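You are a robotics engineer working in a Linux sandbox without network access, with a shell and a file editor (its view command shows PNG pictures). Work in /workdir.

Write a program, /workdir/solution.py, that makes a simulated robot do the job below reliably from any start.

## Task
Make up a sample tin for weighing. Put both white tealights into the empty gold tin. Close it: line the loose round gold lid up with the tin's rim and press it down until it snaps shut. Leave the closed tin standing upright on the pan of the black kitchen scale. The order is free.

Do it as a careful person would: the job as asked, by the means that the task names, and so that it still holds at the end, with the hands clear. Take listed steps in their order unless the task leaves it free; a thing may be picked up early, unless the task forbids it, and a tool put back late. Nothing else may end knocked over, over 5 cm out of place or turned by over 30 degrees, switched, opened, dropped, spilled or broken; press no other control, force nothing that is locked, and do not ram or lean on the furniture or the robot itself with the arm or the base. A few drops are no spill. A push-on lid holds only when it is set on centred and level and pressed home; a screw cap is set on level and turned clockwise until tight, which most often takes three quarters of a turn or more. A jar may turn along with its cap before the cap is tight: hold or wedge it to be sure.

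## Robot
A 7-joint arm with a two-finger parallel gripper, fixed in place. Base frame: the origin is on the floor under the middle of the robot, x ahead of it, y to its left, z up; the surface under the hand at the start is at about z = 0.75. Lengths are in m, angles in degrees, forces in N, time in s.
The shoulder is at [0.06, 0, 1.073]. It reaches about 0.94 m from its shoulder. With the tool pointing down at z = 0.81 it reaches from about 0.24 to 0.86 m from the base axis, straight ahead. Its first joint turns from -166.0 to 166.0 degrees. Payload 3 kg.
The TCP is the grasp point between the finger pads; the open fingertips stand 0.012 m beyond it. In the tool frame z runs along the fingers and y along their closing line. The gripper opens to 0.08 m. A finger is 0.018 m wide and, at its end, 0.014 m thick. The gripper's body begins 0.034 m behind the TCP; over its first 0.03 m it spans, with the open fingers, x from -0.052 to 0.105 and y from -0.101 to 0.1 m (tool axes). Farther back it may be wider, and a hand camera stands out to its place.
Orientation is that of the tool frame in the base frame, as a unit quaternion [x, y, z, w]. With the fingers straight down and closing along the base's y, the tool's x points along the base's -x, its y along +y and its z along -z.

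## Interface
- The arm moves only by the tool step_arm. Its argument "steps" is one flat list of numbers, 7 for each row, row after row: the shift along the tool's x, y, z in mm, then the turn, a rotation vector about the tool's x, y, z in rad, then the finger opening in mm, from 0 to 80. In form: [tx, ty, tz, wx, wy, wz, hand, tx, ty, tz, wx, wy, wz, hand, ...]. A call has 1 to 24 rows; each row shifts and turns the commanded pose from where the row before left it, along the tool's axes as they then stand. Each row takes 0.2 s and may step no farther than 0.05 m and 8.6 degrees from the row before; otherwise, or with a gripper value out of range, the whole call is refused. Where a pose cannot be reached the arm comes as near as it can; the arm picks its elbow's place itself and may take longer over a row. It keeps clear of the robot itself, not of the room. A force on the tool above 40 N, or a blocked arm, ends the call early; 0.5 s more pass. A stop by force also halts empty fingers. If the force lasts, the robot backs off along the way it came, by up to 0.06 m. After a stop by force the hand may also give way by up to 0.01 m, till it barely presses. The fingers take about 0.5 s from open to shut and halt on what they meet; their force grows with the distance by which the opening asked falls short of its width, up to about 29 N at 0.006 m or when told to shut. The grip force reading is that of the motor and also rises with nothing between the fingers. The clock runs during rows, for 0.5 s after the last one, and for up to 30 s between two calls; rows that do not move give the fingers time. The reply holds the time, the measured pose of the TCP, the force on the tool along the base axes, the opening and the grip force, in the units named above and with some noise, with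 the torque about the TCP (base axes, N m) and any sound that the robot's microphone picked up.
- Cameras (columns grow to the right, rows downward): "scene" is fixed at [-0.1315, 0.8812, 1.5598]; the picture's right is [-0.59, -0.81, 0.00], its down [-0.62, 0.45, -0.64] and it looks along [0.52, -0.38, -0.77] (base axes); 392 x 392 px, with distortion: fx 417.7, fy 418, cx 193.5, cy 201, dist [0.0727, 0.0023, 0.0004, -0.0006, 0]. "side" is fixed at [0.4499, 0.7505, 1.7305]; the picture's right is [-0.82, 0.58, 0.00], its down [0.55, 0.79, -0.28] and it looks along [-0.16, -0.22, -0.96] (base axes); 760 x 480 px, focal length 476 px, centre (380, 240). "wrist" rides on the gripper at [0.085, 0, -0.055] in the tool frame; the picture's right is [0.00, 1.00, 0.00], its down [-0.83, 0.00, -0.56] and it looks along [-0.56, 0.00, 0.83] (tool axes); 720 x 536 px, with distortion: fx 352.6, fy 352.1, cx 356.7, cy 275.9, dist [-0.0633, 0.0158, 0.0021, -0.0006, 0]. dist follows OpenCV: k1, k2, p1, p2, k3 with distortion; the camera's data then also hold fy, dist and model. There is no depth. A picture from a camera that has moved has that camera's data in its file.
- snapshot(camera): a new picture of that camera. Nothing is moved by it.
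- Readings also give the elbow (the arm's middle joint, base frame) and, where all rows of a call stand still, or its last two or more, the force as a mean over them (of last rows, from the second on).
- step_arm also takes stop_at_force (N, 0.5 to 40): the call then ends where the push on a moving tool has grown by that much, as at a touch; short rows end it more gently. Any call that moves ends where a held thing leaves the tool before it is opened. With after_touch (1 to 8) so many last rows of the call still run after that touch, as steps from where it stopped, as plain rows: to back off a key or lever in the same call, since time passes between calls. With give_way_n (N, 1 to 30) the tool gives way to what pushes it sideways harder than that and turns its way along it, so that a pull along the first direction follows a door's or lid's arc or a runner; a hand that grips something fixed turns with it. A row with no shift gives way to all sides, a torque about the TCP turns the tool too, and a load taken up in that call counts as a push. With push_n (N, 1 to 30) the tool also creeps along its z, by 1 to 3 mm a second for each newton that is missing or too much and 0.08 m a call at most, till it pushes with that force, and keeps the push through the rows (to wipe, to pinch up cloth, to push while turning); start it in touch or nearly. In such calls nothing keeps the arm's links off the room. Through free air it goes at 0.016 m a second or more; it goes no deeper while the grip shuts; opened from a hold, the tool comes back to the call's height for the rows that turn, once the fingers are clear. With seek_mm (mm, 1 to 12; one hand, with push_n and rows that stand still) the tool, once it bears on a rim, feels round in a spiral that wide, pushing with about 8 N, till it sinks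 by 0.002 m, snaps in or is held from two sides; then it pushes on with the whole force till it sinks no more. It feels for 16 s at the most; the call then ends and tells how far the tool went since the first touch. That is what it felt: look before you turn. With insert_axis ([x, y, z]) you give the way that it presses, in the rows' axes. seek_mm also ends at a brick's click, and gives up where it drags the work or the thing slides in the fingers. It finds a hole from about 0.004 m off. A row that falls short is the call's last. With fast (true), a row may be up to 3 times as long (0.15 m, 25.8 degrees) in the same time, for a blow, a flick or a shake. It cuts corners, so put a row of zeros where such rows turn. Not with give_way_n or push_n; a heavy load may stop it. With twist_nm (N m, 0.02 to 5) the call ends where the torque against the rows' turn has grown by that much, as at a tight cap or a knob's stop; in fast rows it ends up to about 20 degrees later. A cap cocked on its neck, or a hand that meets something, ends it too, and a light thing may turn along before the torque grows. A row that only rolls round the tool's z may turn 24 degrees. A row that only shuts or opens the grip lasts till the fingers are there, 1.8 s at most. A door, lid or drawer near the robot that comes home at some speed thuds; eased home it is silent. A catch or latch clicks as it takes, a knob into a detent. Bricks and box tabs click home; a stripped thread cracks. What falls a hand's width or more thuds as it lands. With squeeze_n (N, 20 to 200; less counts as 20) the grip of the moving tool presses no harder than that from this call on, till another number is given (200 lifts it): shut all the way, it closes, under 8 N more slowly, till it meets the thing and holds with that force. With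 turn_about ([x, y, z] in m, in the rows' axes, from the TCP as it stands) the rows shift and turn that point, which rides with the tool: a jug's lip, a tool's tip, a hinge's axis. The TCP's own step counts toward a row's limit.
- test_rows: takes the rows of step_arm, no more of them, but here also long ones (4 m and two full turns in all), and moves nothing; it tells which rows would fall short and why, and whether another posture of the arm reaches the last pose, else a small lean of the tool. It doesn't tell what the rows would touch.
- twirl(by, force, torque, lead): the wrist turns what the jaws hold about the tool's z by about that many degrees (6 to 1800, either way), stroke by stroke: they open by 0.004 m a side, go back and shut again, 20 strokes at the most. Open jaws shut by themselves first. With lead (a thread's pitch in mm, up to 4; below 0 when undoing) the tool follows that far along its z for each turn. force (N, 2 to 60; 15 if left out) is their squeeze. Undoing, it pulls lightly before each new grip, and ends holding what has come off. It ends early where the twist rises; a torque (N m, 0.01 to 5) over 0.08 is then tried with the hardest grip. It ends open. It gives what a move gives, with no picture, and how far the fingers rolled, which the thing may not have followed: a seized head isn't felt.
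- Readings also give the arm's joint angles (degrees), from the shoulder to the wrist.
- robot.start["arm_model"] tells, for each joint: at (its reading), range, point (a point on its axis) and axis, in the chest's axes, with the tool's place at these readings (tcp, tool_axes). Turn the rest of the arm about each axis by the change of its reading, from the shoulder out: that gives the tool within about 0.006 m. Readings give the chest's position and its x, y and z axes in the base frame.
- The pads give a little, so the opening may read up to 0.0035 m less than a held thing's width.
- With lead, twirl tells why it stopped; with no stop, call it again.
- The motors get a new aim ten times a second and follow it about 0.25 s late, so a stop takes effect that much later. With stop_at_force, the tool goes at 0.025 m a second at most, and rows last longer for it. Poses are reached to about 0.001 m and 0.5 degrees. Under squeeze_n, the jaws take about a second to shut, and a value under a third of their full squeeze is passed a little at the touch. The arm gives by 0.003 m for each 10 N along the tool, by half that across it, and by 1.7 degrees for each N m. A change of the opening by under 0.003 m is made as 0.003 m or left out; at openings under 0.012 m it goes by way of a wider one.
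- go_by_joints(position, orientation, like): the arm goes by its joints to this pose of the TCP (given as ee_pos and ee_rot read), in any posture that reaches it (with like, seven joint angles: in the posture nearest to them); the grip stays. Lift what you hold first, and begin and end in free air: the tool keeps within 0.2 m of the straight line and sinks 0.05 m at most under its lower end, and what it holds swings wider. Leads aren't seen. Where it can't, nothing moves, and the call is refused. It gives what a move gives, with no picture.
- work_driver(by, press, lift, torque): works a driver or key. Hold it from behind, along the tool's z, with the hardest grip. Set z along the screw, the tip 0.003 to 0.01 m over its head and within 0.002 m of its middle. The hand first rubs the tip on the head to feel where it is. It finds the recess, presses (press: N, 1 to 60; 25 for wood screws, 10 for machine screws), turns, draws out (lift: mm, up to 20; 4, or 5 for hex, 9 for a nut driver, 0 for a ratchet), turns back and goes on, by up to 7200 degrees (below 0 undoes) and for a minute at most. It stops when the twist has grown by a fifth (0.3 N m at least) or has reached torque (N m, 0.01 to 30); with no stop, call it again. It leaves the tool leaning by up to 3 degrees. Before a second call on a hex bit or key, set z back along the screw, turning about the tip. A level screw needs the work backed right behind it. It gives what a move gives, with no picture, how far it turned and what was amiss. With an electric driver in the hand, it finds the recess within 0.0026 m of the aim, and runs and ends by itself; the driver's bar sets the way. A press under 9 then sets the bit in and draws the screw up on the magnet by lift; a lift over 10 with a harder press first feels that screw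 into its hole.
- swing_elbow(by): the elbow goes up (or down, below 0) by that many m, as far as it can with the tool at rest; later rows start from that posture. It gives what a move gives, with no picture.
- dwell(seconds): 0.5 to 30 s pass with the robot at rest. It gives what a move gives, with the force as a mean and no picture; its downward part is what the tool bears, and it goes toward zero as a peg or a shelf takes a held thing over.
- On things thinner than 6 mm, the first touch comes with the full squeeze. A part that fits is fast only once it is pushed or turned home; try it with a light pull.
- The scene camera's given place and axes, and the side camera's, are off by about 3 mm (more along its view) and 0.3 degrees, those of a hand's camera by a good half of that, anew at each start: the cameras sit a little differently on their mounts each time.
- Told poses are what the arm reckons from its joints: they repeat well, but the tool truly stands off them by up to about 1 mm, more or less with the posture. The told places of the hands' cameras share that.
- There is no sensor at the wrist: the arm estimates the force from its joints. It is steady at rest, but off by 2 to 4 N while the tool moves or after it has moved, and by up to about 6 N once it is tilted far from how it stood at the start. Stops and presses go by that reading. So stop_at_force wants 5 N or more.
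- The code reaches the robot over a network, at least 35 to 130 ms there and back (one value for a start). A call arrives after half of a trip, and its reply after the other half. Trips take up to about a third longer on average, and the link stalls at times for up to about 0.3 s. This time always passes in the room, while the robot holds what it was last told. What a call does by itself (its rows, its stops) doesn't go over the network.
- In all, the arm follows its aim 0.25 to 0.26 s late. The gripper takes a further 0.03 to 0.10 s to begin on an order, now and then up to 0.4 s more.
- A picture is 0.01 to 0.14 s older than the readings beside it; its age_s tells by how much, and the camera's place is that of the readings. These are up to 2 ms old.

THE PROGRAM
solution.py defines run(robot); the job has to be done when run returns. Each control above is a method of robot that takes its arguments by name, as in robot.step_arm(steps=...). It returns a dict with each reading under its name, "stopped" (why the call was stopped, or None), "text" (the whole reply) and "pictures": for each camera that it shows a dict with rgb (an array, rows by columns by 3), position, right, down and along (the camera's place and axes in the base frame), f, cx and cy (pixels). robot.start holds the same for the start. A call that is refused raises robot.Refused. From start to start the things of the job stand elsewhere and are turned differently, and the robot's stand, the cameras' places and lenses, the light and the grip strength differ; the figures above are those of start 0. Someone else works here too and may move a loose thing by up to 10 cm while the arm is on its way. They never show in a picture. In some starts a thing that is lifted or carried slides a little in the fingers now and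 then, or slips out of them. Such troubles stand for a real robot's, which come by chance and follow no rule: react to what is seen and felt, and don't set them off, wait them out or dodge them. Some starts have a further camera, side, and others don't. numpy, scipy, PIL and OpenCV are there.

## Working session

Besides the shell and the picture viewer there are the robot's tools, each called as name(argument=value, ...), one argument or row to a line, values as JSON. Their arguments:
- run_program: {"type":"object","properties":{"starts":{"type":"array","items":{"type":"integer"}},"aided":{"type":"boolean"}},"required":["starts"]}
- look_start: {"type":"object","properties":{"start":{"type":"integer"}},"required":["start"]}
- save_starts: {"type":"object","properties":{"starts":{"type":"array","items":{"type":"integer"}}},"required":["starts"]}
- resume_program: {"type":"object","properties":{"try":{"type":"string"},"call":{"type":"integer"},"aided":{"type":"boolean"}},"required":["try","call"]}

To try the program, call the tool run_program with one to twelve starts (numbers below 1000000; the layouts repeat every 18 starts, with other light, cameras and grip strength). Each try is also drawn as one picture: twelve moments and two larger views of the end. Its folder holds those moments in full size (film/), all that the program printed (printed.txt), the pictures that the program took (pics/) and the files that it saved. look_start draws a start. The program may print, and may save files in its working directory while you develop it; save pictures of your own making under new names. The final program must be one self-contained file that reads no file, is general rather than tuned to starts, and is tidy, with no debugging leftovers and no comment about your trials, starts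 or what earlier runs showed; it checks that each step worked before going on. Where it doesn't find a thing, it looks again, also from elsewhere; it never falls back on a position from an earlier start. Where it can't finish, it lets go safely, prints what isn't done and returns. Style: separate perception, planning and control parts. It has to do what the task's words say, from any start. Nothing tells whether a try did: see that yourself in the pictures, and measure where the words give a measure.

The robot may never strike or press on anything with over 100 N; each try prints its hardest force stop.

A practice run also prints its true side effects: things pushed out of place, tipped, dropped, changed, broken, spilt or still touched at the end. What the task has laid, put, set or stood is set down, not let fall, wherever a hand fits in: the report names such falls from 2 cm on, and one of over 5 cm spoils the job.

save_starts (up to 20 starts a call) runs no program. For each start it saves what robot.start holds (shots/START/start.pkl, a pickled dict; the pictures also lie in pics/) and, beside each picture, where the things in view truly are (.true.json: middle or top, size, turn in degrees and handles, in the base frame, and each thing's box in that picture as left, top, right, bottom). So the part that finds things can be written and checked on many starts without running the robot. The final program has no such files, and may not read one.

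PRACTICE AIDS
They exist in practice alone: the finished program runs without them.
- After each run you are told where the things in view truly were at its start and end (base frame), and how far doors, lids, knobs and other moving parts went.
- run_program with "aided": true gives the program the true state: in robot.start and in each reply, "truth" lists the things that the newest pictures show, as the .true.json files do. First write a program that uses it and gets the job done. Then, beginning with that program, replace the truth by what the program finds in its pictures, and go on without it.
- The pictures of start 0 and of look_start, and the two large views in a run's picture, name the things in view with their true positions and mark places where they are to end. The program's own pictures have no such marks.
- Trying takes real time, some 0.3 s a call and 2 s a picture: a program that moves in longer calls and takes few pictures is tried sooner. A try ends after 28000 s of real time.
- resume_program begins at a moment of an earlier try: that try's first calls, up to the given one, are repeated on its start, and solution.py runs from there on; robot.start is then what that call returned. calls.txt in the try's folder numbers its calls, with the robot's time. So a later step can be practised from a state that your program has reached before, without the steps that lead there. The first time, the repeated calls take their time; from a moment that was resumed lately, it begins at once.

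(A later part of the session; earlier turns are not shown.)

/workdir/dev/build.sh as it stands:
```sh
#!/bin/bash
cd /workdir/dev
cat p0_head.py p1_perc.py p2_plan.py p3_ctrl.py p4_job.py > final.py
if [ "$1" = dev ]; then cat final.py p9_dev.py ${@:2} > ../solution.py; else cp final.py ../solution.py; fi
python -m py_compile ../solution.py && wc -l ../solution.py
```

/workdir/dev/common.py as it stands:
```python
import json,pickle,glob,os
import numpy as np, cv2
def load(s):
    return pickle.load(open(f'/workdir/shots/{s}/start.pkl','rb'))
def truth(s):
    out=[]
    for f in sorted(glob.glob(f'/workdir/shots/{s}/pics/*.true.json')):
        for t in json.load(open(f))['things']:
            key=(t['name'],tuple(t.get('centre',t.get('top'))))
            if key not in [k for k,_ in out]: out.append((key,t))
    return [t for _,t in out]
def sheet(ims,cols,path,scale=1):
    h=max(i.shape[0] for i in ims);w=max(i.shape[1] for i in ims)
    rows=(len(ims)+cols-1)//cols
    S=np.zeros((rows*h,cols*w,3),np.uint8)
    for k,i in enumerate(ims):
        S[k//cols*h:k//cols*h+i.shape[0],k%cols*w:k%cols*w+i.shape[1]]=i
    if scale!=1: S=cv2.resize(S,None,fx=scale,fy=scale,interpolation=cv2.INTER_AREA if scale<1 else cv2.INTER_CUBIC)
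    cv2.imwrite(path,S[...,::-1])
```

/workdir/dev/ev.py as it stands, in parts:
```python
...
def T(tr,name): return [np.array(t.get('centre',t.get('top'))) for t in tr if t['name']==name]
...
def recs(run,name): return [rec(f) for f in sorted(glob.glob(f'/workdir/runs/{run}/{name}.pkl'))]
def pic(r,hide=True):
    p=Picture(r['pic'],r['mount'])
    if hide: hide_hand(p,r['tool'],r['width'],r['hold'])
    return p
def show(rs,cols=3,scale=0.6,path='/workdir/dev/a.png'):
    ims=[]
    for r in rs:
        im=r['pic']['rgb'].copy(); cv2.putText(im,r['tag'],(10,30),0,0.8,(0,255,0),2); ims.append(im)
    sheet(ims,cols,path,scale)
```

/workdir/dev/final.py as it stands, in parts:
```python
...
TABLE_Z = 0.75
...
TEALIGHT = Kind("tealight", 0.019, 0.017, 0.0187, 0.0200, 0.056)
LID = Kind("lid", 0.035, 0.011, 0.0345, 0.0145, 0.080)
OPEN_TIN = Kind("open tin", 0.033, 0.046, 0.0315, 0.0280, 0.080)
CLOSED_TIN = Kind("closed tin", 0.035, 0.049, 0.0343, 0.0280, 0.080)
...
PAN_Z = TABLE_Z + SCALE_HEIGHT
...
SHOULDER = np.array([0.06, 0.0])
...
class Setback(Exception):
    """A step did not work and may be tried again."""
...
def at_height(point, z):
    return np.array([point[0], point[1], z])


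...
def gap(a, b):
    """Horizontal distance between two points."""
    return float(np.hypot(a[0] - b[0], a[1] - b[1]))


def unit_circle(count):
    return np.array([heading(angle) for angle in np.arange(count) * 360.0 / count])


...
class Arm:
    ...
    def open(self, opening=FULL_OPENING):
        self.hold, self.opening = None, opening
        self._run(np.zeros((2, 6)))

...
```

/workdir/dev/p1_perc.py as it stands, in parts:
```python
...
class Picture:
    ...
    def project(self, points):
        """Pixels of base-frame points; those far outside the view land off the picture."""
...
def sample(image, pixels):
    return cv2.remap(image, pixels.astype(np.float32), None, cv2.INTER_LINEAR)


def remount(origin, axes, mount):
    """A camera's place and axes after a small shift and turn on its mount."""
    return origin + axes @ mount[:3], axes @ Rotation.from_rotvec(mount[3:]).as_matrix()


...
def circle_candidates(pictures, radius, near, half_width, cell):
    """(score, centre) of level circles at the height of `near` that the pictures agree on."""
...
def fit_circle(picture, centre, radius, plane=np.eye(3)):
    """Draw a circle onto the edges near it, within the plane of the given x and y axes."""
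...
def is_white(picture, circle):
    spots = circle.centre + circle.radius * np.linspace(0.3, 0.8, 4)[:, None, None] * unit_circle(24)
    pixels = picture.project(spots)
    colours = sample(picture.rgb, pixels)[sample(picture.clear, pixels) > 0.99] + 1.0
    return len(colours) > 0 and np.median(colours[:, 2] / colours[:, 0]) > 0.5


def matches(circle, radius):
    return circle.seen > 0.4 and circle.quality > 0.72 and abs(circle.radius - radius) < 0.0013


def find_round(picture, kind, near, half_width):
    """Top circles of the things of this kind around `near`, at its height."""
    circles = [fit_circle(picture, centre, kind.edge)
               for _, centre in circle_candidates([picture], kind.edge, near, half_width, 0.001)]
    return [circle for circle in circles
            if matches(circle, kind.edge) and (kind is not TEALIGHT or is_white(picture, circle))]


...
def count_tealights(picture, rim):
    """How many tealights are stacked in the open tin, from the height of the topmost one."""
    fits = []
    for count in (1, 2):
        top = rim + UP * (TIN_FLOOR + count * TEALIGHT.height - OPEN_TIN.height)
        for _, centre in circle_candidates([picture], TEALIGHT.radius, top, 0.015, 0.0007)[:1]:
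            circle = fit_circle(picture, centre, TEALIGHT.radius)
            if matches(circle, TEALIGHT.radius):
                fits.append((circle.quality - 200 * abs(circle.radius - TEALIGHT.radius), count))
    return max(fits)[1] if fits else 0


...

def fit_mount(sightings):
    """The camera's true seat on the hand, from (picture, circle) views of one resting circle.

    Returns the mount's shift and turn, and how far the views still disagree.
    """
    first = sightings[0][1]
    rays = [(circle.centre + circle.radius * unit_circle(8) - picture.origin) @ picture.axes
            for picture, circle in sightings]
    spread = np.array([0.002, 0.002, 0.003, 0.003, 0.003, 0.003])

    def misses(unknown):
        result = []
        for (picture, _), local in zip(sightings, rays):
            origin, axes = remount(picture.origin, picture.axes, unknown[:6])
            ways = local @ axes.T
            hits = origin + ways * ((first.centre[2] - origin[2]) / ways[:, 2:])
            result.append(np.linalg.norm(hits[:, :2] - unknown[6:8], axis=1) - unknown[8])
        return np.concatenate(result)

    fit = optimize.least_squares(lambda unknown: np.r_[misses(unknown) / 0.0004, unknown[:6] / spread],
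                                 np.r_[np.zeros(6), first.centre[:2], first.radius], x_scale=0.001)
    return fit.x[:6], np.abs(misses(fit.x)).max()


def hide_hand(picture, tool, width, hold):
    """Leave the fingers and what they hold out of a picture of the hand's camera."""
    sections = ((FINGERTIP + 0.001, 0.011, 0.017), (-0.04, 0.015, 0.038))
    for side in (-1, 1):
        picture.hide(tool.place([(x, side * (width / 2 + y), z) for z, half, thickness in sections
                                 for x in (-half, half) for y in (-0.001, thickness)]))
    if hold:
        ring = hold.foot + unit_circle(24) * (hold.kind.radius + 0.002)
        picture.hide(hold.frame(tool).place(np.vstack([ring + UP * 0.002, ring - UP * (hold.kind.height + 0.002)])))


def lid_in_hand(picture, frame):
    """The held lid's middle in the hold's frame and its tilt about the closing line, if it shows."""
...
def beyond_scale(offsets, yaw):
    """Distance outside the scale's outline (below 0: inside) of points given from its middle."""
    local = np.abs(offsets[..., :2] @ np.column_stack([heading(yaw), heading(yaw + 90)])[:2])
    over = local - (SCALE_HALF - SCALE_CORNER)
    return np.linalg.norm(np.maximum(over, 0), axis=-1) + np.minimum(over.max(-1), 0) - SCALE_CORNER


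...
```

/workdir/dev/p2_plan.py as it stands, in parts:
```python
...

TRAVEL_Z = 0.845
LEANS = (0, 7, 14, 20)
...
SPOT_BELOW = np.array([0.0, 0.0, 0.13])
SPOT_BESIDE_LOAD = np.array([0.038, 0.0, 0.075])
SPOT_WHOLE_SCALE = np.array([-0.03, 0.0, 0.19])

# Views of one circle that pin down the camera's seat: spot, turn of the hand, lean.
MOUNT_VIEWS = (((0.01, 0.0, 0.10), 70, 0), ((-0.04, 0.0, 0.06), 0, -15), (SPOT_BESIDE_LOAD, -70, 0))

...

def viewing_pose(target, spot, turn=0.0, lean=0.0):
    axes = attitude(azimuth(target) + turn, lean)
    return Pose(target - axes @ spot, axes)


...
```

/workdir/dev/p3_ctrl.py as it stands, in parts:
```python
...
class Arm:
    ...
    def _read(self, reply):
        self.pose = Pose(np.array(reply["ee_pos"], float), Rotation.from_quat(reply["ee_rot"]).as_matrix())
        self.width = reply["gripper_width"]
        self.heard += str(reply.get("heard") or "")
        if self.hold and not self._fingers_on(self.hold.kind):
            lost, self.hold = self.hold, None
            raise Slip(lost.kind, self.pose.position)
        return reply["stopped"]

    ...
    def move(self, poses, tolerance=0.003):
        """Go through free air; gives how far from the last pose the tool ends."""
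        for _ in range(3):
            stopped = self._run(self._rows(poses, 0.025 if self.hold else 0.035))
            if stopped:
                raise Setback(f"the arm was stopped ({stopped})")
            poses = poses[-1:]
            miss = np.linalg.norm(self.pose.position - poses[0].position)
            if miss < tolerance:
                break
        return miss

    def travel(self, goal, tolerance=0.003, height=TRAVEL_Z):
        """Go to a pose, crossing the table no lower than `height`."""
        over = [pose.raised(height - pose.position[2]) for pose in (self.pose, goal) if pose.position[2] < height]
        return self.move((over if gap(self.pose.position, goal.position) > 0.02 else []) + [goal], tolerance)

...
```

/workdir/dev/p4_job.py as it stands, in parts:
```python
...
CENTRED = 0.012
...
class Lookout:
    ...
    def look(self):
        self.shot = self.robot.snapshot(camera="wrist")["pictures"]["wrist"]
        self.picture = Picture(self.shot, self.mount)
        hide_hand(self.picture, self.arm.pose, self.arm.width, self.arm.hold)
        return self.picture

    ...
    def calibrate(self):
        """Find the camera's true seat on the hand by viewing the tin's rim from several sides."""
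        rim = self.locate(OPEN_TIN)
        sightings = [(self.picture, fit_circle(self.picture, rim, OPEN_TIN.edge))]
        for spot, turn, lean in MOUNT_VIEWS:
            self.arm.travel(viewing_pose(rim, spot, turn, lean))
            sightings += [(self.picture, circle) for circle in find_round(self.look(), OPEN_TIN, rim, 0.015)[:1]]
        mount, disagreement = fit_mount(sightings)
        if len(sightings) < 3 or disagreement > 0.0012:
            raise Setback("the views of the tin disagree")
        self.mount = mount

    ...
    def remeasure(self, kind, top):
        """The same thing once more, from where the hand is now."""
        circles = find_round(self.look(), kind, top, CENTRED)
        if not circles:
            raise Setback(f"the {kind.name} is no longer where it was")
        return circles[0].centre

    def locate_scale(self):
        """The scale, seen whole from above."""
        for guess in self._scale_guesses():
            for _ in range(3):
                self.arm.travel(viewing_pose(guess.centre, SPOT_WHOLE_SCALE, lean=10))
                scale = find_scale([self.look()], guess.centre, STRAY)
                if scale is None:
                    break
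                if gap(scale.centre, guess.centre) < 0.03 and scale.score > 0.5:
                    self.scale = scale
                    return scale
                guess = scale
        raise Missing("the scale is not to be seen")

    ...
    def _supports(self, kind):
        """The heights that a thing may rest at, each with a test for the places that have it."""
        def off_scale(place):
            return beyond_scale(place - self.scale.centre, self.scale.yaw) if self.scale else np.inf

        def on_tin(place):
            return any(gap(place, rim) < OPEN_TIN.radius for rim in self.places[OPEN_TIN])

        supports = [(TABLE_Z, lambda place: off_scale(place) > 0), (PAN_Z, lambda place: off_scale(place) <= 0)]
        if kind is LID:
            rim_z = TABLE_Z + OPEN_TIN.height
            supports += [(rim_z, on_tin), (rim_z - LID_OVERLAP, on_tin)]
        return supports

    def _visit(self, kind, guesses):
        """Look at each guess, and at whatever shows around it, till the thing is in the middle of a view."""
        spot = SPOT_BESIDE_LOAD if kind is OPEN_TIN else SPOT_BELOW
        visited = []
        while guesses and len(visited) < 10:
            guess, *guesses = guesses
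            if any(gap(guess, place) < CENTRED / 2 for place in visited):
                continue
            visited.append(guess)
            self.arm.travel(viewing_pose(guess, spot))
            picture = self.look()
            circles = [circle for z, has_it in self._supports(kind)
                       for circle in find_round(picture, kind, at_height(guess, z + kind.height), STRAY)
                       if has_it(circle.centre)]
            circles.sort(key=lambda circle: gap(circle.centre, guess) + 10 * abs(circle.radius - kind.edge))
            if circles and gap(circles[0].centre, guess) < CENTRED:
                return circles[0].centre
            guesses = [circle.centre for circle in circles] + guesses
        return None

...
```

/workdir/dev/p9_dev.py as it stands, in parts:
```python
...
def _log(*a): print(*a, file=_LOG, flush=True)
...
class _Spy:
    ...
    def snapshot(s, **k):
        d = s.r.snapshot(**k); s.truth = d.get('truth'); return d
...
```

```bash
cd /workdir/dev; python - <<'E'
s=open('p1_perc.py').read()
a=s.index('def fit_mount'); b=s.index('def hide_hand')
s=s[:a]+'''def fit_mount(sightings, radius):
    """The camera's true seat on the hand, from (picture, circle) views of one resting circle.

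    Gives the shift and turn on the mount, and by how much the views still disagree.
    """
    centre = sightings[0][1].centre
    rays = [(circle.centre + circle.radius * unit_circle(8) - picture.origin) @ picture.axes
            for picture, circle in sightings]
    spread = np.array([0.002, 0.002, 0.004, 0.003, 0.003, 0.003])

    def misses(unknown):
        result = []
        for (picture, _), local in zip(sightings, rays):
            origin, axes = remount(picture.origin, picture.axes, unknown[:6])
            ways = local @ axes.T
            hits = origin + ways * ((centre[2] - origin[2]) / ways[:, 2:])
            result.append(np.linalg.norm(hits[:, :2] - unknown[6:], axis=1) - radius)
        return np.concatenate(result)

    fit = optimize.least_squares(lambda unknown: np.r_[misses(unknown) / 0.0004, unknown[:6] / spread],
                                 np.r_[np.zeros(6), centre[:2]], x_scale=0.001)
    return fit.x[:6], np.abs(misses(fit.x)).max()


'''+s[b:]
open('p1_perc.py','w').write(s)
s=open('p4_job.py').read()
s=s.replace("fit_mount(sightings)","fit_mount(sightings, OPEN_TIN.edge)")
open('p4_job.py','w').write(s)
E
./build.sh dev
cat > e7.py <<'E'
from ev import *
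import sys
from multiprocessing import Pool
def one(d):
    rs=recs(d.split('/')[-1],'*'); S=[]
    for r in rs:
        if 'calibrate' in r['who']:
            p=pic(r); tin=at_height(T(r['truth'],'candle tin')[0],0.796)
            S.append((p,fit_circle(p,circle_candidates([p],0.0315,tin,0.015,0.001)[0][1],0.0315)))
    m,res=fit_mount(S,OPEN_TIN.edge); out=[]
    for r in rs:
        if r['who'][0] in('surveys',) : continue
        r['mount']=m; p=pic(r); tr=r['truth']
        tin=T(tr,'candle tin'); lid=T(tr,'tin lid'); closed='weigh_tin' in r['who']
        for k in (TEALIGHT,LID,OPEN_TIN,CLOSED_TIN):
            if closed!=(k is CLOSED_TIN): continue
            for z in (TABLE_Z,PAN_Z):
                if z==PAN_Z and not closed: continue
                true=[q for q in T(tr,{'tealight':'tealight','lid':'tin lid'}.get(k.name,'candle tin')) if abs(q[2]-z-k.height/2)<0.003]
                for sc,c in circle_candidates([p],k.edge,at_height(r['pos'],z+k.height),0.15,0.001):
                    f=fit_circle(p,c,k.edge); e=min([gap(f.centre,q) for q in true]+[1])
                    spots=p.project(f.centre+f.radius*np.linspace(0.3,0.8,4)[:,None,None]*unit_circle(24)); col=sample(p.rgb,spots)[sample(p.clear,spots)>0.99]+1
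                    out.append((k.name,e,f.quality,(f.radius-k.edge)*1000,f.seen,np.median(col[:,2]/col[:,0]) if len(col) else 0,r['tag'],gap(f.centre,r['pos']),z,sc))
        if 'seat_lid' in r['who']:
            L=lid_in_hand(pic(r,False),r['tool']); tl=(lid[0]-r['pos'])@r['axes']; c=find_round(p,OPEN_TIN,at_height(tin[0],0.796),0.02)[0]; et=(c.centre-at_height(tin[0],0.796))@r['axes']
            print(r['tag'],m[:3]*1000,round(res*1000,2),'lid',L.middle*1000,'true',tl*1000,'tin err',et[:2]*1000,'REL',((L.middle-tl)-et)[:2]*1000,flush=True)
    return out
with Pool(2) as P: O=sum(P.map(one,sorted(glob.glob('/workdir/runs/'+sys.argv[1]))),[])
pickle.dump(O,open('circ.pkl','wb'))
E
cat > e8.py <<'E'
import pickle,numpy as np
np.set_printoptions(precision=2,suppress=True,linewidth=200)
O=pickle.load(open('circ.pkl','rb'))
for k in ('tealight','lid','open tin','closed tin'):
    t=np.array([o[1:6] for o in O if o[0]==k and o[1]<0.005 and o[7]<0.05 and o[4]>0.9])
    print(k,len(t),'true centred: q',np.percentile(t[:,1],[0,5,50]),'dr',np.percentile(t[:,2],[0,5,50,95,100]),'b',np.percentile(t[:,4],[0,50,100]))
    f=sorted([o for o in O if o[0]==k and o[1]>=0.005 and o[4]>0.85 and abs(o[3])<2.2],key=lambda o:-o[2])
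    for o in f[:6]: print('    false',np.array(o[1:6]),o[6],round(o[7],3),o[8])
E
export OMP_NUM_THREADS=1; time python e7.py '01[12]_*'; python e8.py
```

```text
1061 ../solution.py
011_start1/024_visit-opentin [-1.07  1.55  0.35] 0.5 lid [-0.11  0.05  8.65] true [0.17 0.05 8.5 ] tin err [ 0.34 -0.58] REL [-0.62  0.58]
012_start10/024_visit-opentin [-0.62 -0.79  0.57] 0.57 lid [-2.05 -1.36  7.42] true [-1.57 -1.28  7.  ] tin err [ 0.07 -0.2 ] REL [-0.56  0.12]
011_start2/020_visit-opentin [ 0.45 -0.59 -0.3 ] 0.26 lid [-1.69  0.27  8.47] true [-1.26  0.22  8.5 ] tin err [ 0.06 -0.19] REL [-0.49  0.25]
012_start12/022_visit-opentin [ 2.07 -0.86  1.09] 0.72 lid [-1.79  0.76  8.92] true [-0.8 -0.   8.7] tin err [-0.55  0.49] REL [-0.44  0.27]
012_start3/024_visit-opentin [ 1.43  0.61 -0.53] 0.29 lid [-3.06  0.49  9.06] true [-1.46 -0.75  7.82] tin err [-0.32  0.24] REL [-1.29  1.  ]
012_start5/025_visit-opentin [-0.82  0.18  5.47] 0.52 lid [ 0.74 -0.72  9.17] true [0.61 0.61 8.7 ] tin err [ 1.11 -1.3 ] REL [-0.97 -0.02]
012_start4/020_visit-opentin [0.39 0.56 2.42] 0.38 lid [-0.13  0.31  8.26] true [-0.08 -0.31  8.6 ] tin err [0.75 0.26] REL [-0.8   0.37]
012_start6/020_visit-opentin [1.03 0.73 0.56] 0.4 lid [-2.55  0.78  9.79] true [-1.02 -0.17  9.  ] tin err [-0.7   0.53] REL [-0.84  0.42]
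012_start8/020_visit-opentin [0.38 1.8  3.83] 0.49 lid [-0.89  0.64  9.25] true [ 0.95 -0.11  8.6 ] tin err [-0.52  0.87] REL [-1.33 -0.12]
012_start9/024_visit-opentin [ 0.68 -0.54 -2.72] 0.32 lid [-1.31 -0.09  7.49] true [-0.38 -0.74  7.9 ] tin err [-0.42  0.3 ] REL [-0.51  0.35]
tealight 47 true centred: q [0.84 0.88 0.95] dr [-0.71 -0.59 -0.31  0.35  0.41] b [0.57 0.7  0.81]
    false [1.   1.   0.84 1.   0.25] 012_start10/018_visit-opentin 0.032 0.75
    false [1.   1.   0.67 1.   0.31] 012_start5/019_visit-opentin 0.032 0.75
    false [0.13 0.99 0.83 1.   0.24] 012_start12/011_visit-opentin 0.042 0.75
    false [0.14 0.99 0.53 1.   0.33] 012_start3/015_visit-opentin 0.035 0.75
    false [1.   0.99 0.6  1.   0.35] 012_start3/018_visit-opentin 0.033 0.75
    false [0.14 0.99 0.75 1.   0.28] 012_start5/011_visit-opentin 0.034 0.75
lid 20 true centred: q [0.86 0.88 0.95] dr [-0.62 -0.37 -0.13  0.07  0.11] b [0.05 0.14 0.29]
    false [0.14 0.57 0.19 1.   0.46] 012_start12/018_visit-opentin 0.019 0.75
    false [ 0.13  0.54 -0.89  1.    0.1 ] 012_start4/012_visit-tealight 0.142 0.75
    false [ 0.13  0.53 -1.55  1.    0.08] 011_start1/007_visit-tealight 0.137 0.75
    false [ 0.13  0.53 -0.75  1.    0.14] 011_start2/012_visit-tealight 0.139 0.75
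    false [1.   0.53 0.22 1.   0.49] 012_start12/022_visit-opentin 0.02 0.75
    false [ 0.13  0.53 -0.44  1.    0.13] 012_start5/017_visit-tealight 0.137 0.75
open tin 107 true centred: q [0.91 0.93 0.99] dr [-0.3  -0.25  0.02  0.24  0.33] b [0.03 0.05 0.52]
    false [ 0.09  0.8  -0.44  1.    0.07] 011_start2/003_calibrate 0.085 0.75
    false [ 0.09  0.8  -0.53  1.    0.05] 012_start10/003_calibrate 0.085 0.75
    false [ 0.09  0.78 -0.65  1.    0.07] 012_start9/003_calibrate 0.082 0.75
    false [ 0.09  0.78 -0.53  1.    0.05] 012_start4/003_calibrate 0.084 0.75
    false [ 0.09  0.76 -0.47  1.    0.06] 012_start12/003_calibrate 0.085 0.75
    false [ 0.09  0.74 -0.46  1.    0.06] 011_start1/003_calibrate 0.087 0.75
closed tin 30 true centred: q [0.82 0.86 0.95] dr [-0.53 -0.49 -0.29  0.59  0.61] b [0.06 0.08 0.29]
    false [1.   0.62 2.15 1.   0.09] 011_start2/026_visit-closedtin 0.009 0.75
    false [1.   0.59 1.94 1.   0.08] 012_start5/031_visit-closedtin 0.006 0.75
    false [1.   0.57 1.62 1.   0.08] 012_start9/030_visit-closedtin 0.006 0.75
    false [1.   0.56 1.72 1.   0.09] 012_start3/030_visit-closedtin 0.009 0.75
    false [1.   0.53 1.29 1.   0.08] 012_start6/026_visit-closedtin 0.009 0.75
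    false [1.   0.53 1.59 1.   0.06] 012_start4/026_visit-closedtin 0.008 0.75
real	0m49.919s
user	1m19.490s
sys	0m2.425s
```

```bash
cd /workdir/dev; python - <<'E'
from ev import *
O=pickle.load(open('circ.pkl','rb'))
f=sorted([o for o in O if o[0]=='tealight' and o[1]>=0.005 and o[4]>0.4 and abs(o[3])<1.5 and o[2]>0.6],key=lambda o:-o[2])
for o in f:
    if 'opentin' not in o[6] or o[7]>0.06: print(np.array(o[1:6]),o[6],round(o[7],3))
for k in ('lid','closed tin'):
  f=sorted([o for o in O if o[0]==k and o[1]>=0.005 and o[4]>0.4 and abs(o[3])<1.5 and o[2]>0.7],key=lambda o:-o[2])
  for o in f[:6]: print(k,np.array(o[1:6]),o[6],round(o[7],3))
E
```

```text
[ 0.01  0.97 -0.45  1.    0.67] 012_start9/008_remeasure-tealight 0.004
[0.01 0.93 0.11 1.   0.7 ] 012_start10/008_remeasure-tealight 0.034
[0.01 0.91 0.14 1.   0.79] 011_start1/013_remeasure-tealight 0.004
[0.15 0.86 0.47 1.   0.25] 012_start6/012_visit-tealight 0.152
[0.13 0.86 0.81 0.57 0.69] 011_start1/010_lower_into_tin 0.115
[0.15 0.83 0.46 1.   0.21] 012_start10/016_visit-tealight 0.143
[0.15 0.82 0.55 1.   0.26] 011_start2/012_visit-tealight 0.144
[0.15 0.82 0.53 1.   0.25] 012_start8/012_visit-tealight 0.146
[1.   0.81 0.56 0.58 0.68] 011_start1/019_lower_into_tin 0.114
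[ 1.    0.81 -0.86  0.43  0.05] 012_start9/023_pick_up-lid 0.07
[ 1.    0.76 -0.88  0.42  0.65] 012_start6/015_lower_into_tin 0.01
[0.1  0.74 0.59 0.42 0.17] 012_start3/012_remeasure-tealight 0.098
[0.15 0.71 0.36 1.   0.26] 012_start3/016_visit-tealight 0.147
[0.15 0.68 0.55 1.   0.21] 012_start4/012_visit-tealight 0.148
[1.   0.67 0.59 0.6  0.61] 012_start8/015_lower_into_tin 0.112
[0.12 0.66 0.16 1.   0.71] 011_start1/004_calibrate 0.125
[1.   0.65 1.24 0.43 0.27] 012_start5/020_lower_into_tin 0.01
[0.14 0.63 0.56 1.   0.24] 012_start5/017_visit-tealight 0.14
[0.15 0.63 0.6  1.   0.24] 012_start9/016_visit-tealight 0.151
[ 0.02  0.62 -0.74  0.47  0.23] 012_start9/014_lower_into_tin 0.126
[ 0.1   0.62 -0.31  0.62  0.19] 012_start10/012_remeasure-tealight 0.096
[0.14 0.62 0.32 1.   0.19] 011_start2/004_calibrate 0.008
lid [ 0.12  0.79 -0.1   0.52  0.13] 011_start1/015_visit-tealight 0.152
lid [ 0.12  0.76 -0.62  0.42  0.08] 012_start8/007_visit-tealight 0.149
lid [ 0.12  0.76 -1.    0.45  0.07] 011_start1/013_remeasure-tealight 0.149
```

```bash
cd /workdir/dev; python - <<'E'
def sub(f,*pairs):
    s=open(f).read()
    for a,b in pairs:
        assert s.count(a)==1,(f,a,s.count(a)); s=s.replace(a,b)
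    open(f,'w').write(s)
sub('p1_perc.py',
("colours[:, 0]) > 0.5","colours[:, 0]) > 0.42"),
('''def matches(circle, radius):
    return circle.seen > 0.4 and circle.quality > 0.72 and abs(circle.radius - radius) < 0.0013
''','''def looks_like(kind, picture, circle):
    """Whether a fitted circle is the top of such a thing; the tin's sharp rim has to fit best."""
    least_quality, slack = (0.83, 0.0022) if kind is OPEN_TIN else (0.70, 0.0013)
    return (circle.seen > 0.4 and circle.quality > least_quality and abs(circle.radius - kind.edge) < slack
            and (kind is not TEALIGHT or is_white(picture, circle)))
'''),
('''    return [circle for circle in circles
            if matches(circle, kind.edge) and (kind is not TEALIGHT or is_white(picture, circle))]''','''    return [circle for circle in circles if looks_like(kind, picture, circle)]'''),
('''            if matches(circle, TEALIGHT.radius):
                fits.append((circle.quality - 200 * abs(circle.radius - TEALIGHT.radius), count))''','''            error = abs(circle.radius - TEALIGHT.radius)
            if circle.quality > 0.7 and error < 0.0012:
                fits.append((circle.quality - 200 * error, count))'''))
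sub('p2_plan.py',
("TRAVEL_Z = 0.845","TRAVEL_Z = 0.83"),
("SPOT_BESIDE_LOAD = np.array([0.038, 0.0, 0.075])","SPOT_INTO_TIN = np.array([0.038, 0.0, 0.075])\nSPOT_BESIDE_LOAD = np.array([0.053, 0.0, 0.04])"),
("(SPOT_BESIDE_LOAD, -70, 0)","(SPOT_INTO_TIN, -70, 0)"),
('''def viewing_pose(target, spot, turn=0.0, lean=0.0):
''','''def viewing_pose(target, spot, turn=0.0, lean=0.0):
    """The pose that has the target at a spot of the tool frame; far targets are seen aslant."""
    lean += np.clip(200 * (gap(target, SHOULDER) + spot[0] - 0.76), 0, 25)
'''))
sub('p3_ctrl.py',
('''        self.heard += str''','''        self.fell_short = "out of reach" in reply["text"]
        self.heard += str'''),
("if miss < tolerance:","if miss < tolerance or self.fell_short:"))
sub('p4_job.py',
('''        """The same thing once more, from where the hand is now."""
        circles = find_round(self.look(), kind, top, CENTRED)
        if not circles:
            raise Setback(f"the {kind.name} is no longer where it was")
        return circles[0].centre
''','''        """The same thing once more, from where the hand is now; two sightings have to agree."""
        for _ in range(2):
            circles = find_round(self.look(), kind, top, CENTRED)
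            if not circles:
                break
            before, top = top, circles[0].centre
            if gap(top, before) < 0.0025:
                return top
        raise Setback(f"the {kind.name} is no longer where it was")
'''),
("SPOT_WHOLE_SCALE, lean=10))","SPOT_WHOLE_SCALE))"),
('''        supports = [(TABLE_Z, lambda place: off_scale(place) > 0), (PAN_Z, lambda place: off_scale(place) <= 0)]
''','''        def on_table(place):
            return not on_scale(place) and (kind is OPEN_TIN or not on_tin(place))

        supports = [(TABLE_Z, on_table), (PAN_Z, on_scale)]
'''),
('''        def off_scale(place):
            return beyond_scale(place - self.scale.centre, self.scale.yaw) if self.scale else np.inf
''','''        def on_scale(place):
            return self.scale is not None and beyond_scale(place - self.scale.centre, self.scale.yaw) < 0
'''),
('''        spot = SPOT_BESIDE_LOAD if kind is OPEN_TIN else SPOT_BELOW
''',''),
('''            visited.append(guess)
            self.arm.travel(viewing_pose(guess, spot))
''','''            spot = SPOT_INTO_TIN if kind is OPEN_TIN else SPOT_BELOW
            self.arm.travel(viewing_pose(guess, SPOT_BESIDE_LOAD if self.arm.hold and not visited else spot))
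            visited.append(guess)
'''))
sub('p2_plan.py',("np.array([-0.03, 0.0, 0.19])","np.array([-0.06, 0.0, 0.19])"))
open('subst.py','w').write('''def sub(f,*pairs):
    s=open(f).read()
    for a,b in pairs:
        assert s.count(a)==1,(f,a,s.count(a)); s=s.replace(a,b)
    open(f,'w').write(s)
def between(f,a,b,new):
    s=open(f).read(); i=s.index(a); j=s.index(b,i); open(f,'w').write(s[:i]+new+s[j:])
''')
E
cat > d_drop.py <<'E'
_rng = [None]; _budget = {'t': 3, 'l': 1, 'c': 1}
def _step(s, steps, **k):
    if _rng[0] is None: _rng[0] = np.random.default_rng(int(np.asarray(s.r.start['pictures']['scene']['rgb']).sum()))
    rows = np.array(steps).reshape(-1, 7); w = getattr(s, 'w', 0) if 'w' in s.__dict__ else 0
    key = 't' if w < 0.05 else ('l' if w > 0.068 else 'c')
    if rows[0, 6] == 0 and w > 0.03 and not k and len(rows) > 2 and _budget[key] and _rng[0].random() < 0.45:
        _budget[key] -= 1; i = _rng[0].integers(0, len(rows) - 1); rows[i:, 6] = min(w * 1000 + 10, 80)
        d = s.r.step_arm(steps=rows.ravel().tolist()); d = s.r.step_arm(steps=[0, 0, -25, 0, 0, 0, rows[-1, 6]] * (key == 'c') + [0] * 21)
        tr = s.r.snapshot(camera='scene')['truth']
        msg = ('DROP', key, i, len(rows), [(t['name'][:7], t['centre'], t['tilt']) for t in tr if t['name'] in {'t': ('tealight',), 'l': ('tin lid',), 'c': ('candle tin',)}[key]])
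        _log(*msg)
    else:
        d = s.r.step_arm(steps=steps, **k)
    s.w = d['gripper_width']; return d
_Spy.step_arm = _step
E
./build.sh dev d_drop.py
```

```text
1090 ../solution.py
```

run_program(
  starts=[13,14,15,16,17,18],
  aided=true,
)

```text
start 13: the program ran to its end; ended at 262 s after 231 calls; force stops 0; side effects: none; picture: runs/013_start13/film.png
truly, at the start (base frame, m): tealight middle [0.37, -0.32, 0.758], turned -90.0 degrees; candle tin middle [0.4, -0.18, 0.773], turned -90.0 degrees; tealight middle [0.52, -0.08, 0.758], turned -90.0 degrees; kitchen scale pan top [0.638, -0.3, 0.768], turned -90.0 degrees; wooden wick holder middle [0.59, 0.105, 0.751], turned 5.0 degrees; tin lid middle [0.4, -0.05, 0.755], turned -90.0 degrees; wooden wick holder middle [0.59, 0.135, 0.751], turned -2.0 degrees; short candle wick middle [0.58, 0.195, 0.756], turned 6.0 degrees; fragrance bottle cap middle [0.781, 0.038, 0.805], turned -88.0 degrees; short candle wick middle [0.58, 0.22, 0.756], turned 3.0 degrees; fragrance bottle cap middle [0.775, 0.1, 0.805], turned -100.0 degrees; stirring stick middle [0.76, -0.153, 0.829], turned -90.0 degrees; short candle wick middle [0.58, 0.246, 0.756], turned 0.0 degrees; fragrance bottle cap middle [0.799, -0.024, 0.805], turned -76.0 degrees; fragrance bottle middle [0.781, 0.038, 0.779], turned -88.0 degrees; fragrance bottle middle [0.775, 0.1, 0.779], turned -100.0 degrees
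truly, at the end (base frame, m): tealight middle [0.402, -0.182, 0.762], turned -162.0 degrees; candle tin middle [0.4, -0.18, 0.773], turned -90.0 degrees; tealight middle [0.391, -0.181, 0.779], turned -75.0 degrees; kitchen scale pan top [0.638, -0.3, 0.768], turned -90.0 degrees
truly, parts that move: kitchen scale tare button slides from 0 (shut) to 2 (open) mm: -0 at the start, -0 to -0 on the way, -0 at the end; dial turns from 0 (shut) to 355 (open) degrees: 0 at the start, 0 to 0 on the way, 0 at the end; wax tap turns from 0 (shut) to 90 (open) degrees: 0 at the start, 0 to 0 on the way, 0 at the end; melter thermostat turns from 0 (shut) to 135 (open) degrees: 45 at the start, 45 to 45 on the way, 45 at the end; melter power switch turns from 0 (shut) to 90 (open) degrees: 90 at the start, 90 to 90 on the way, 90 at the end
Trying again: the tealight slipped out of the fingers.
Trying again: the lid slipped out of the fingers.
Trying again: the lid is out of reach.
Trying again: no lid is to be seen.
Trying again: the lid is out of reach.
Stopped, because no lid is to be seen. Not done: closing the tin; standing the tin on the scale.

start 14: the program ran to its end; ended at 178 s after 154 calls; force stops 0; side effects: none; picture: runs/013_start14/film.png
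truly, at the start (base frame, m): tealight middle [0.27, 0.42, 0.758], turned 0.0 degrees; candle tin middle [0.13, 0.45, 0.773], turned 0.0 degrees; tealight middle [0.03, 0.57, 0.758], turned 0.0 degrees; kitchen scale pan top [0.25, 0.688, 0.768], turned 0.0 degrees; tin lid middle [0.0, 0.45, 0.755], turned 0.0 degrees; wooden wick holder middle [-0.155, 0.64, 0.751], turned 95.0 degrees; wooden wick holder middle [-0.185, 0.64, 0.751], turned 88.0 degrees; short candle wick middle [-0.245, 0.63, 0.756], turned 96.0 degrees; short candle wick middle [-0.27, 0.63, 0.756], turned 93.0 degrees; short candle wick middle [-0.296, 0.63, 0.756], turned 90.0 degrees
truly, at the end (base frame, m): tealight middle [0.133, 0.448, 0.762], turned -42.0 degrees; candle tin middle [0.13, 0.45, 0.773], turned 0.0 degrees; tealight middle [0.145, 0.518, 0.758], turned -2.0 degrees; kitchen scale pan top [0.25, 0.688, 0.768], turned 0.0 degrees
truly, parts that move: kitchen scale tare button slides from 0 (shut) to 2 (open) mm: -0 at the start, -0 to -0 on the way, -0 at the end
Trying again: the tealight slipped out of the fingers.
Trying again: the tealight slipped out of the fingers.
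Trying again: the tealight slipped out of the fingers.
Trying again: no tealight is to be seen.
Stopped, because no tealight is to be seen. Not done: putting both tealights into the tin; closing the tin; standing the tin on the scale.

start 15: the program ran to its end; ended at 165 s after 129 calls; force stops 0; side effects: none; picture: runs/013_start15/film.png
truly, at the start (base frame, m): tealight middle [0.37, -0.22, 0.758], turned -90.0 degrees; candle tin middle [0.4, -0.08, 0.773], turned -90.0 degrees; tealight middle [0.52, 0.02, 0.758], turned -90.0 degrees; kitchen scale pan top [0.638, -0.2, 0.768], turned -90.0 degrees; stirring stick middle [0.76, -0.053, 0.829], turned -90.0 degrees; kitchen scale middle [0.62, -0.2, 0.759], turned -90.0 degrees; tin lid middle [0.4, 0.05, 0.755], turned -90.0 degrees; stirrer pot middle [0.76, -0.03, 0.79], turned -90.0 degrees; kitchen scale tare button middle [0.534, -0.255, 0.769], slid to -0.0 (shut 0.0, open 0.002); fragrance bottle cap middle [0.799, 0.076, 0.805], turned -76.0 degrees; fragrance bottle cap middle [0.781, 0.138, 0.805], turned -88.0 degrees; wooden wick holder middle [0.59, 0.205, 0.751], turned 5.0 degrees; fragrance bottle middle [0.799, 0.076, 0.779], turned -76.0 degrees; fragrance bottle middle [0.781, 0.138, 0.779], turned -88.0 degrees; wooden wick holder middle [0.59, 0.235, 0.751], turned -2.0 degrees; fragrance bottle cap middle [0.775, 0.2, 0.805], turned -100.0 degrees
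truly, at the end (base frame, m): tealight middle [0.402, -0.08, 0.762], turned -143.0 degrees; candle tin middle [0.4, -0.08, 0.773], turned -90.0 degrees; tealight middle [0.542, -0.06, 0.758], turned -175.0 degrees; kitchen scale pan top [0.638, -0.2, 0.768], turned -90.0 degrees
truly, parts that move: kitchen scale tare button slides from 0 (shut) to 2 (open) mm: -0 at the start, -0 to -0 on the way, -0 at the end
Trying again: the tealight slipped out of the fingers.
Trying again: no tealight is to be seen.
Stopped, because no tealight is to be seen. Not done: putting both tealights into the tin; closing the tin; standing the tin on the scale.

start 16: the program ran to its end; ended at 159 s after 121 calls; force stops 0; side effects: none; picture: runs/013_start16/film.png
truly, at the start (base frame, m): tealight middle [0.27, 0.42, 0.758], turned 0.0 degrees; candle tin middle [0.13, 0.45, 0.773], turned 0.0 degrees; tealight middle [0.03, 0.57, 0.758], turned 0.0 degrees; kitchen scale pan top [0.25, 0.688, 0.768], turned 0.0 degrees; tin lid middle [0.0, 0.45, 0.755], turned 0.0 degrees; short candle wick middle [-0.245, 0.63, 0.756], turned 96.0 degrees; wooden wick holder middle [-0.155, 0.64, 0.751], turned 95.0 degrees; wooden wick holder middle [-0.185, 0.64, 0.751], turned 88.0 degrees; short candle wick middle [-0.27, 0.63, 0.756], turned 93.0 degrees; short candle wick middle [-0.296, 0.63, 0.756], turned 90.0 degrees
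truly, at the end (base frame, m): tealight middle [0.146, 0.541, 0.779], turned 17.0 degrees; candle tin middle [0.142, 0.536, 0.773], turned -5.0 degrees; tealight middle [0.143, 0.537, 0.762], turned 78.0 degrees; kitchen scale pan top [0.25, 0.688, 0.768], turned 0.0 degrees
truly, parts that move: kitchen scale tare button slides from 0 (shut) to 2 (open) mm: -0 at the start, -0 to -0 on the way, -0 at the end
Trying again: the views of the tin disagree.
Trying again: the lid slipped out of the fingers.
Trying again: no lid is to be seen.
Stopped, because no lid is to be seen. Not done: closing the tin; standing the tin on the scale.

start 17: the program ran to its end; ended at 73 s after 84 calls; force stops 0; side effects: none; picture: runs/013_start17/film.png
truly, at the start (base frame, m): tealight middle [0.42, 0.52, 0.758], turned 0.0 degrees; candle tin middle [0.28, 0.55, 0.773], turned 0.0 degrees; tealight middle [0.18, 0.67, 0.758], turned 0.0 degrees; kitchen scale pan top [0.4, 0.788, 0.768], turned 0.0 degrees; tin lid middle [0.15, 0.55, 0.755], turned 0.0 degrees; short candle wick middle [-0.095, 0.73, 0.756], turned 96.0 degrees; wooden wick holder middle [-0.005, 0.74, 0.751], turned 95.0 degrees; wooden wick holder middle [-0.035, 0.74, 0.751], turned 88.0 degrees; short candle wick middle [-0.12, 0.73, 0.756], turned 93.0 degrees; short candle wick middle [-0.146, 0.73, 0.756], turned 90.0 degrees
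truly, at the end (base frame, m): tealight middle [0.329, 0.588, 0.758], turned -48.0 degrees; candle tin middle [0.28, 0.55, 0.773], turned 0.0 degrees; tealight middle [0.18, 0.67, 0.758], turned 0.0 degrees; kitchen scale pan top [0.4, 0.788, 0.768], turned 0.0 degrees; kitchen scale tare button middle [0.455, 0.684, 0.769], slid to -0.0 (shut 0.0, open 0.002); tin lid middle [0.15, 0.55, 0.755], turned 0.0 degrees; kitchen scale middle [0.4, 0.77, 0.759], turned 0.0 degrees; stirring stick middle [0.253, 0.91, 0.829], turned 0.0 degrees; stirrer pot middle [0.23, 0.91, 0.79], turned 0.0 degrees; wooden wick holder middle [-0.005, 0.74, 0.751], turned 95.0 degrees; wooden wick holder middle [-0.035, 0.74, 0.751], turned 88.0 degrees; fragrance bottle cap middle [0.124, 0.949, 0.805], turned 14.0 degrees; fragrance bottle middle [0.124, 0.949, 0.779], turned 14.0 degrees; fragrance bottle cap middle [0.062, 0.931, 0.805], turned 2.0 degrees; fragrance bottle middle [0.062, 0.931, 0.779], turned 2.0 degrees; wax pellet tub middle [0.33, 1.03, 0.803], turned 0.0 degrees
truly, parts that move: kitchen scale tare button slides from 0 (shut) to 2 (open) mm: -0 at the start, -0 to -0 on the way, -0 at the end
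Trying again: the tealight slipped out of the fingers.
Trying again: the tealight is no longer where it was.
Trying again: the tealight is no longer where it was.
Trying again: the tealight is no longer where it was.
Trying again: the tealight is no longer where it was.
Trying again: the tealight is no longer where it was.
Stopped, because the tealight is no longer where it was. Not done: putting both tealights into the tin; closing the tin; standing the tin on the scale.

start 18: the program ran to its end; ended at 193 s after 163 calls; force stops 0; side effects: none; picture: runs/013_start18/film.png
truly, at the start (base frame, m): tealight middle [0.42, 0.52, 0.758], turned 0.0 degrees; candle tin middle [0.28, 0.55, 0.773], turned 0.0 degrees; tealight middle [0.18, 0.67, 0.758], turned 0.0 degrees; kitchen scale pan top [0.4, 0.788, 0.768], turned 0.0 degrees
truly, at the end (base frame, m): tealight middle [0.281, 0.553, 0.762], turned -92.0 degrees; candle tin middle [0.28, 0.55, 0.773], turned 0.0 degrees; tealight middle [0.303, 0.619, 0.758], turned -81.0 degrees; kitchen scale pan top [0.4, 0.788, 0.768], turned 0.0 degrees
truly, parts that move: kitchen scale tare button slides from 0 (shut) to 2 (open) mm: -0 at the start, -0 to -0 on the way, -0 at the end
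Trying again: the tealight slipped out of the fingers.
Trying again: the tealight slipped out of the fingers.
Trying again: the tealight slipped out of the fingers.
Trying again: no tealight is to be seen.
Stopped, because no tealight is to be seen. Not done: putting both tealights into the tin; closing the tin; standing the tin on the scale.
```

```bash
cd /workdir/runs; grep DROP 013_*/log.txt | cut -c1-200; cd ../dev; cat > v3.py <<'E'
from ev import *
import re,sys
rs=[]
for d in sorted(glob.glob('/workdir/runs/'+sys.argv[1])):
    L=open(d+'/log.txt').read().split('DROP')
    if len(L)<2: continue
    ns=[n for n,w in re.findall(r'PIC (\d+) (\S+)',L[-1]) if 'opentin' not in w][:2]
    for n in ns: rs+=recs(d.split('/')[-1],f'{int(n):03d}_*')
show(rs,4,0.62)
E
python v3.py '013_*'
```

```text
013_start13/log.txt:DROP t 1 3 [('tealigh', [0.401, -0.182, 0.762], 0), ('tealigh', [0.513, -0.249, 0.776], 0)]
013_start13/log.txt:DROP l 6 10 [('tin lid', [0.435, -0.167, 0.783], 59)]
013_start14/log.txt:DROP t 2 9 [('tealigh', [0.27, 0.42, 0.758], 0), ('tealigh', [0.028, 0.578, 0.758], 0)]
013_start14/log.txt:DROP t 1 3 [('tealigh', [0.27, 0.42, 0.758], 0), ('tealigh', [0.145, 0.518, 0.758], 180)]
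013_start14/log.txt:DROP t 0 10 [('tealigh', [0.269, 0.419, 0.758], 0), ('tealigh', [0.145, 0.518, 0.758], 180)]
013_start15/log.txt:DROP t 1 3 [('tealigh', [0.37, -0.22, 0.758], 0), ('tealigh', [0.542, -0.06, 0.758], 180)]
013_start16/log.txt:DROP l 0 3 [('tin lid', [0.116, 0.567, 0.781], 53)]
013_start17/log.txt:DROP t 9 11 [('tealigh', [0.329, 0.588, 0.758], 0), ('tealigh', [0.18, 0.67, 0.758], 0)]
013_start18/log.txt:DROP t 7 9 [('tealigh', [0.42, 0.52, 0.758], 0), ('tealigh', [0.263, 0.63, 0.758], 0)]
013_start18/log.txt:DROP t 1 3 [('tealigh', [0.42, 0.52, 0.758], 0), ('tealigh', [0.303, 0.619, 0.758], 180)]
013_start18/log.txt:DROP t 4 11 [('tealigh', [0.394, 0.537, 0.758], 0), ('tealigh', [0.303, 0.619, 0.758], 180)]
```

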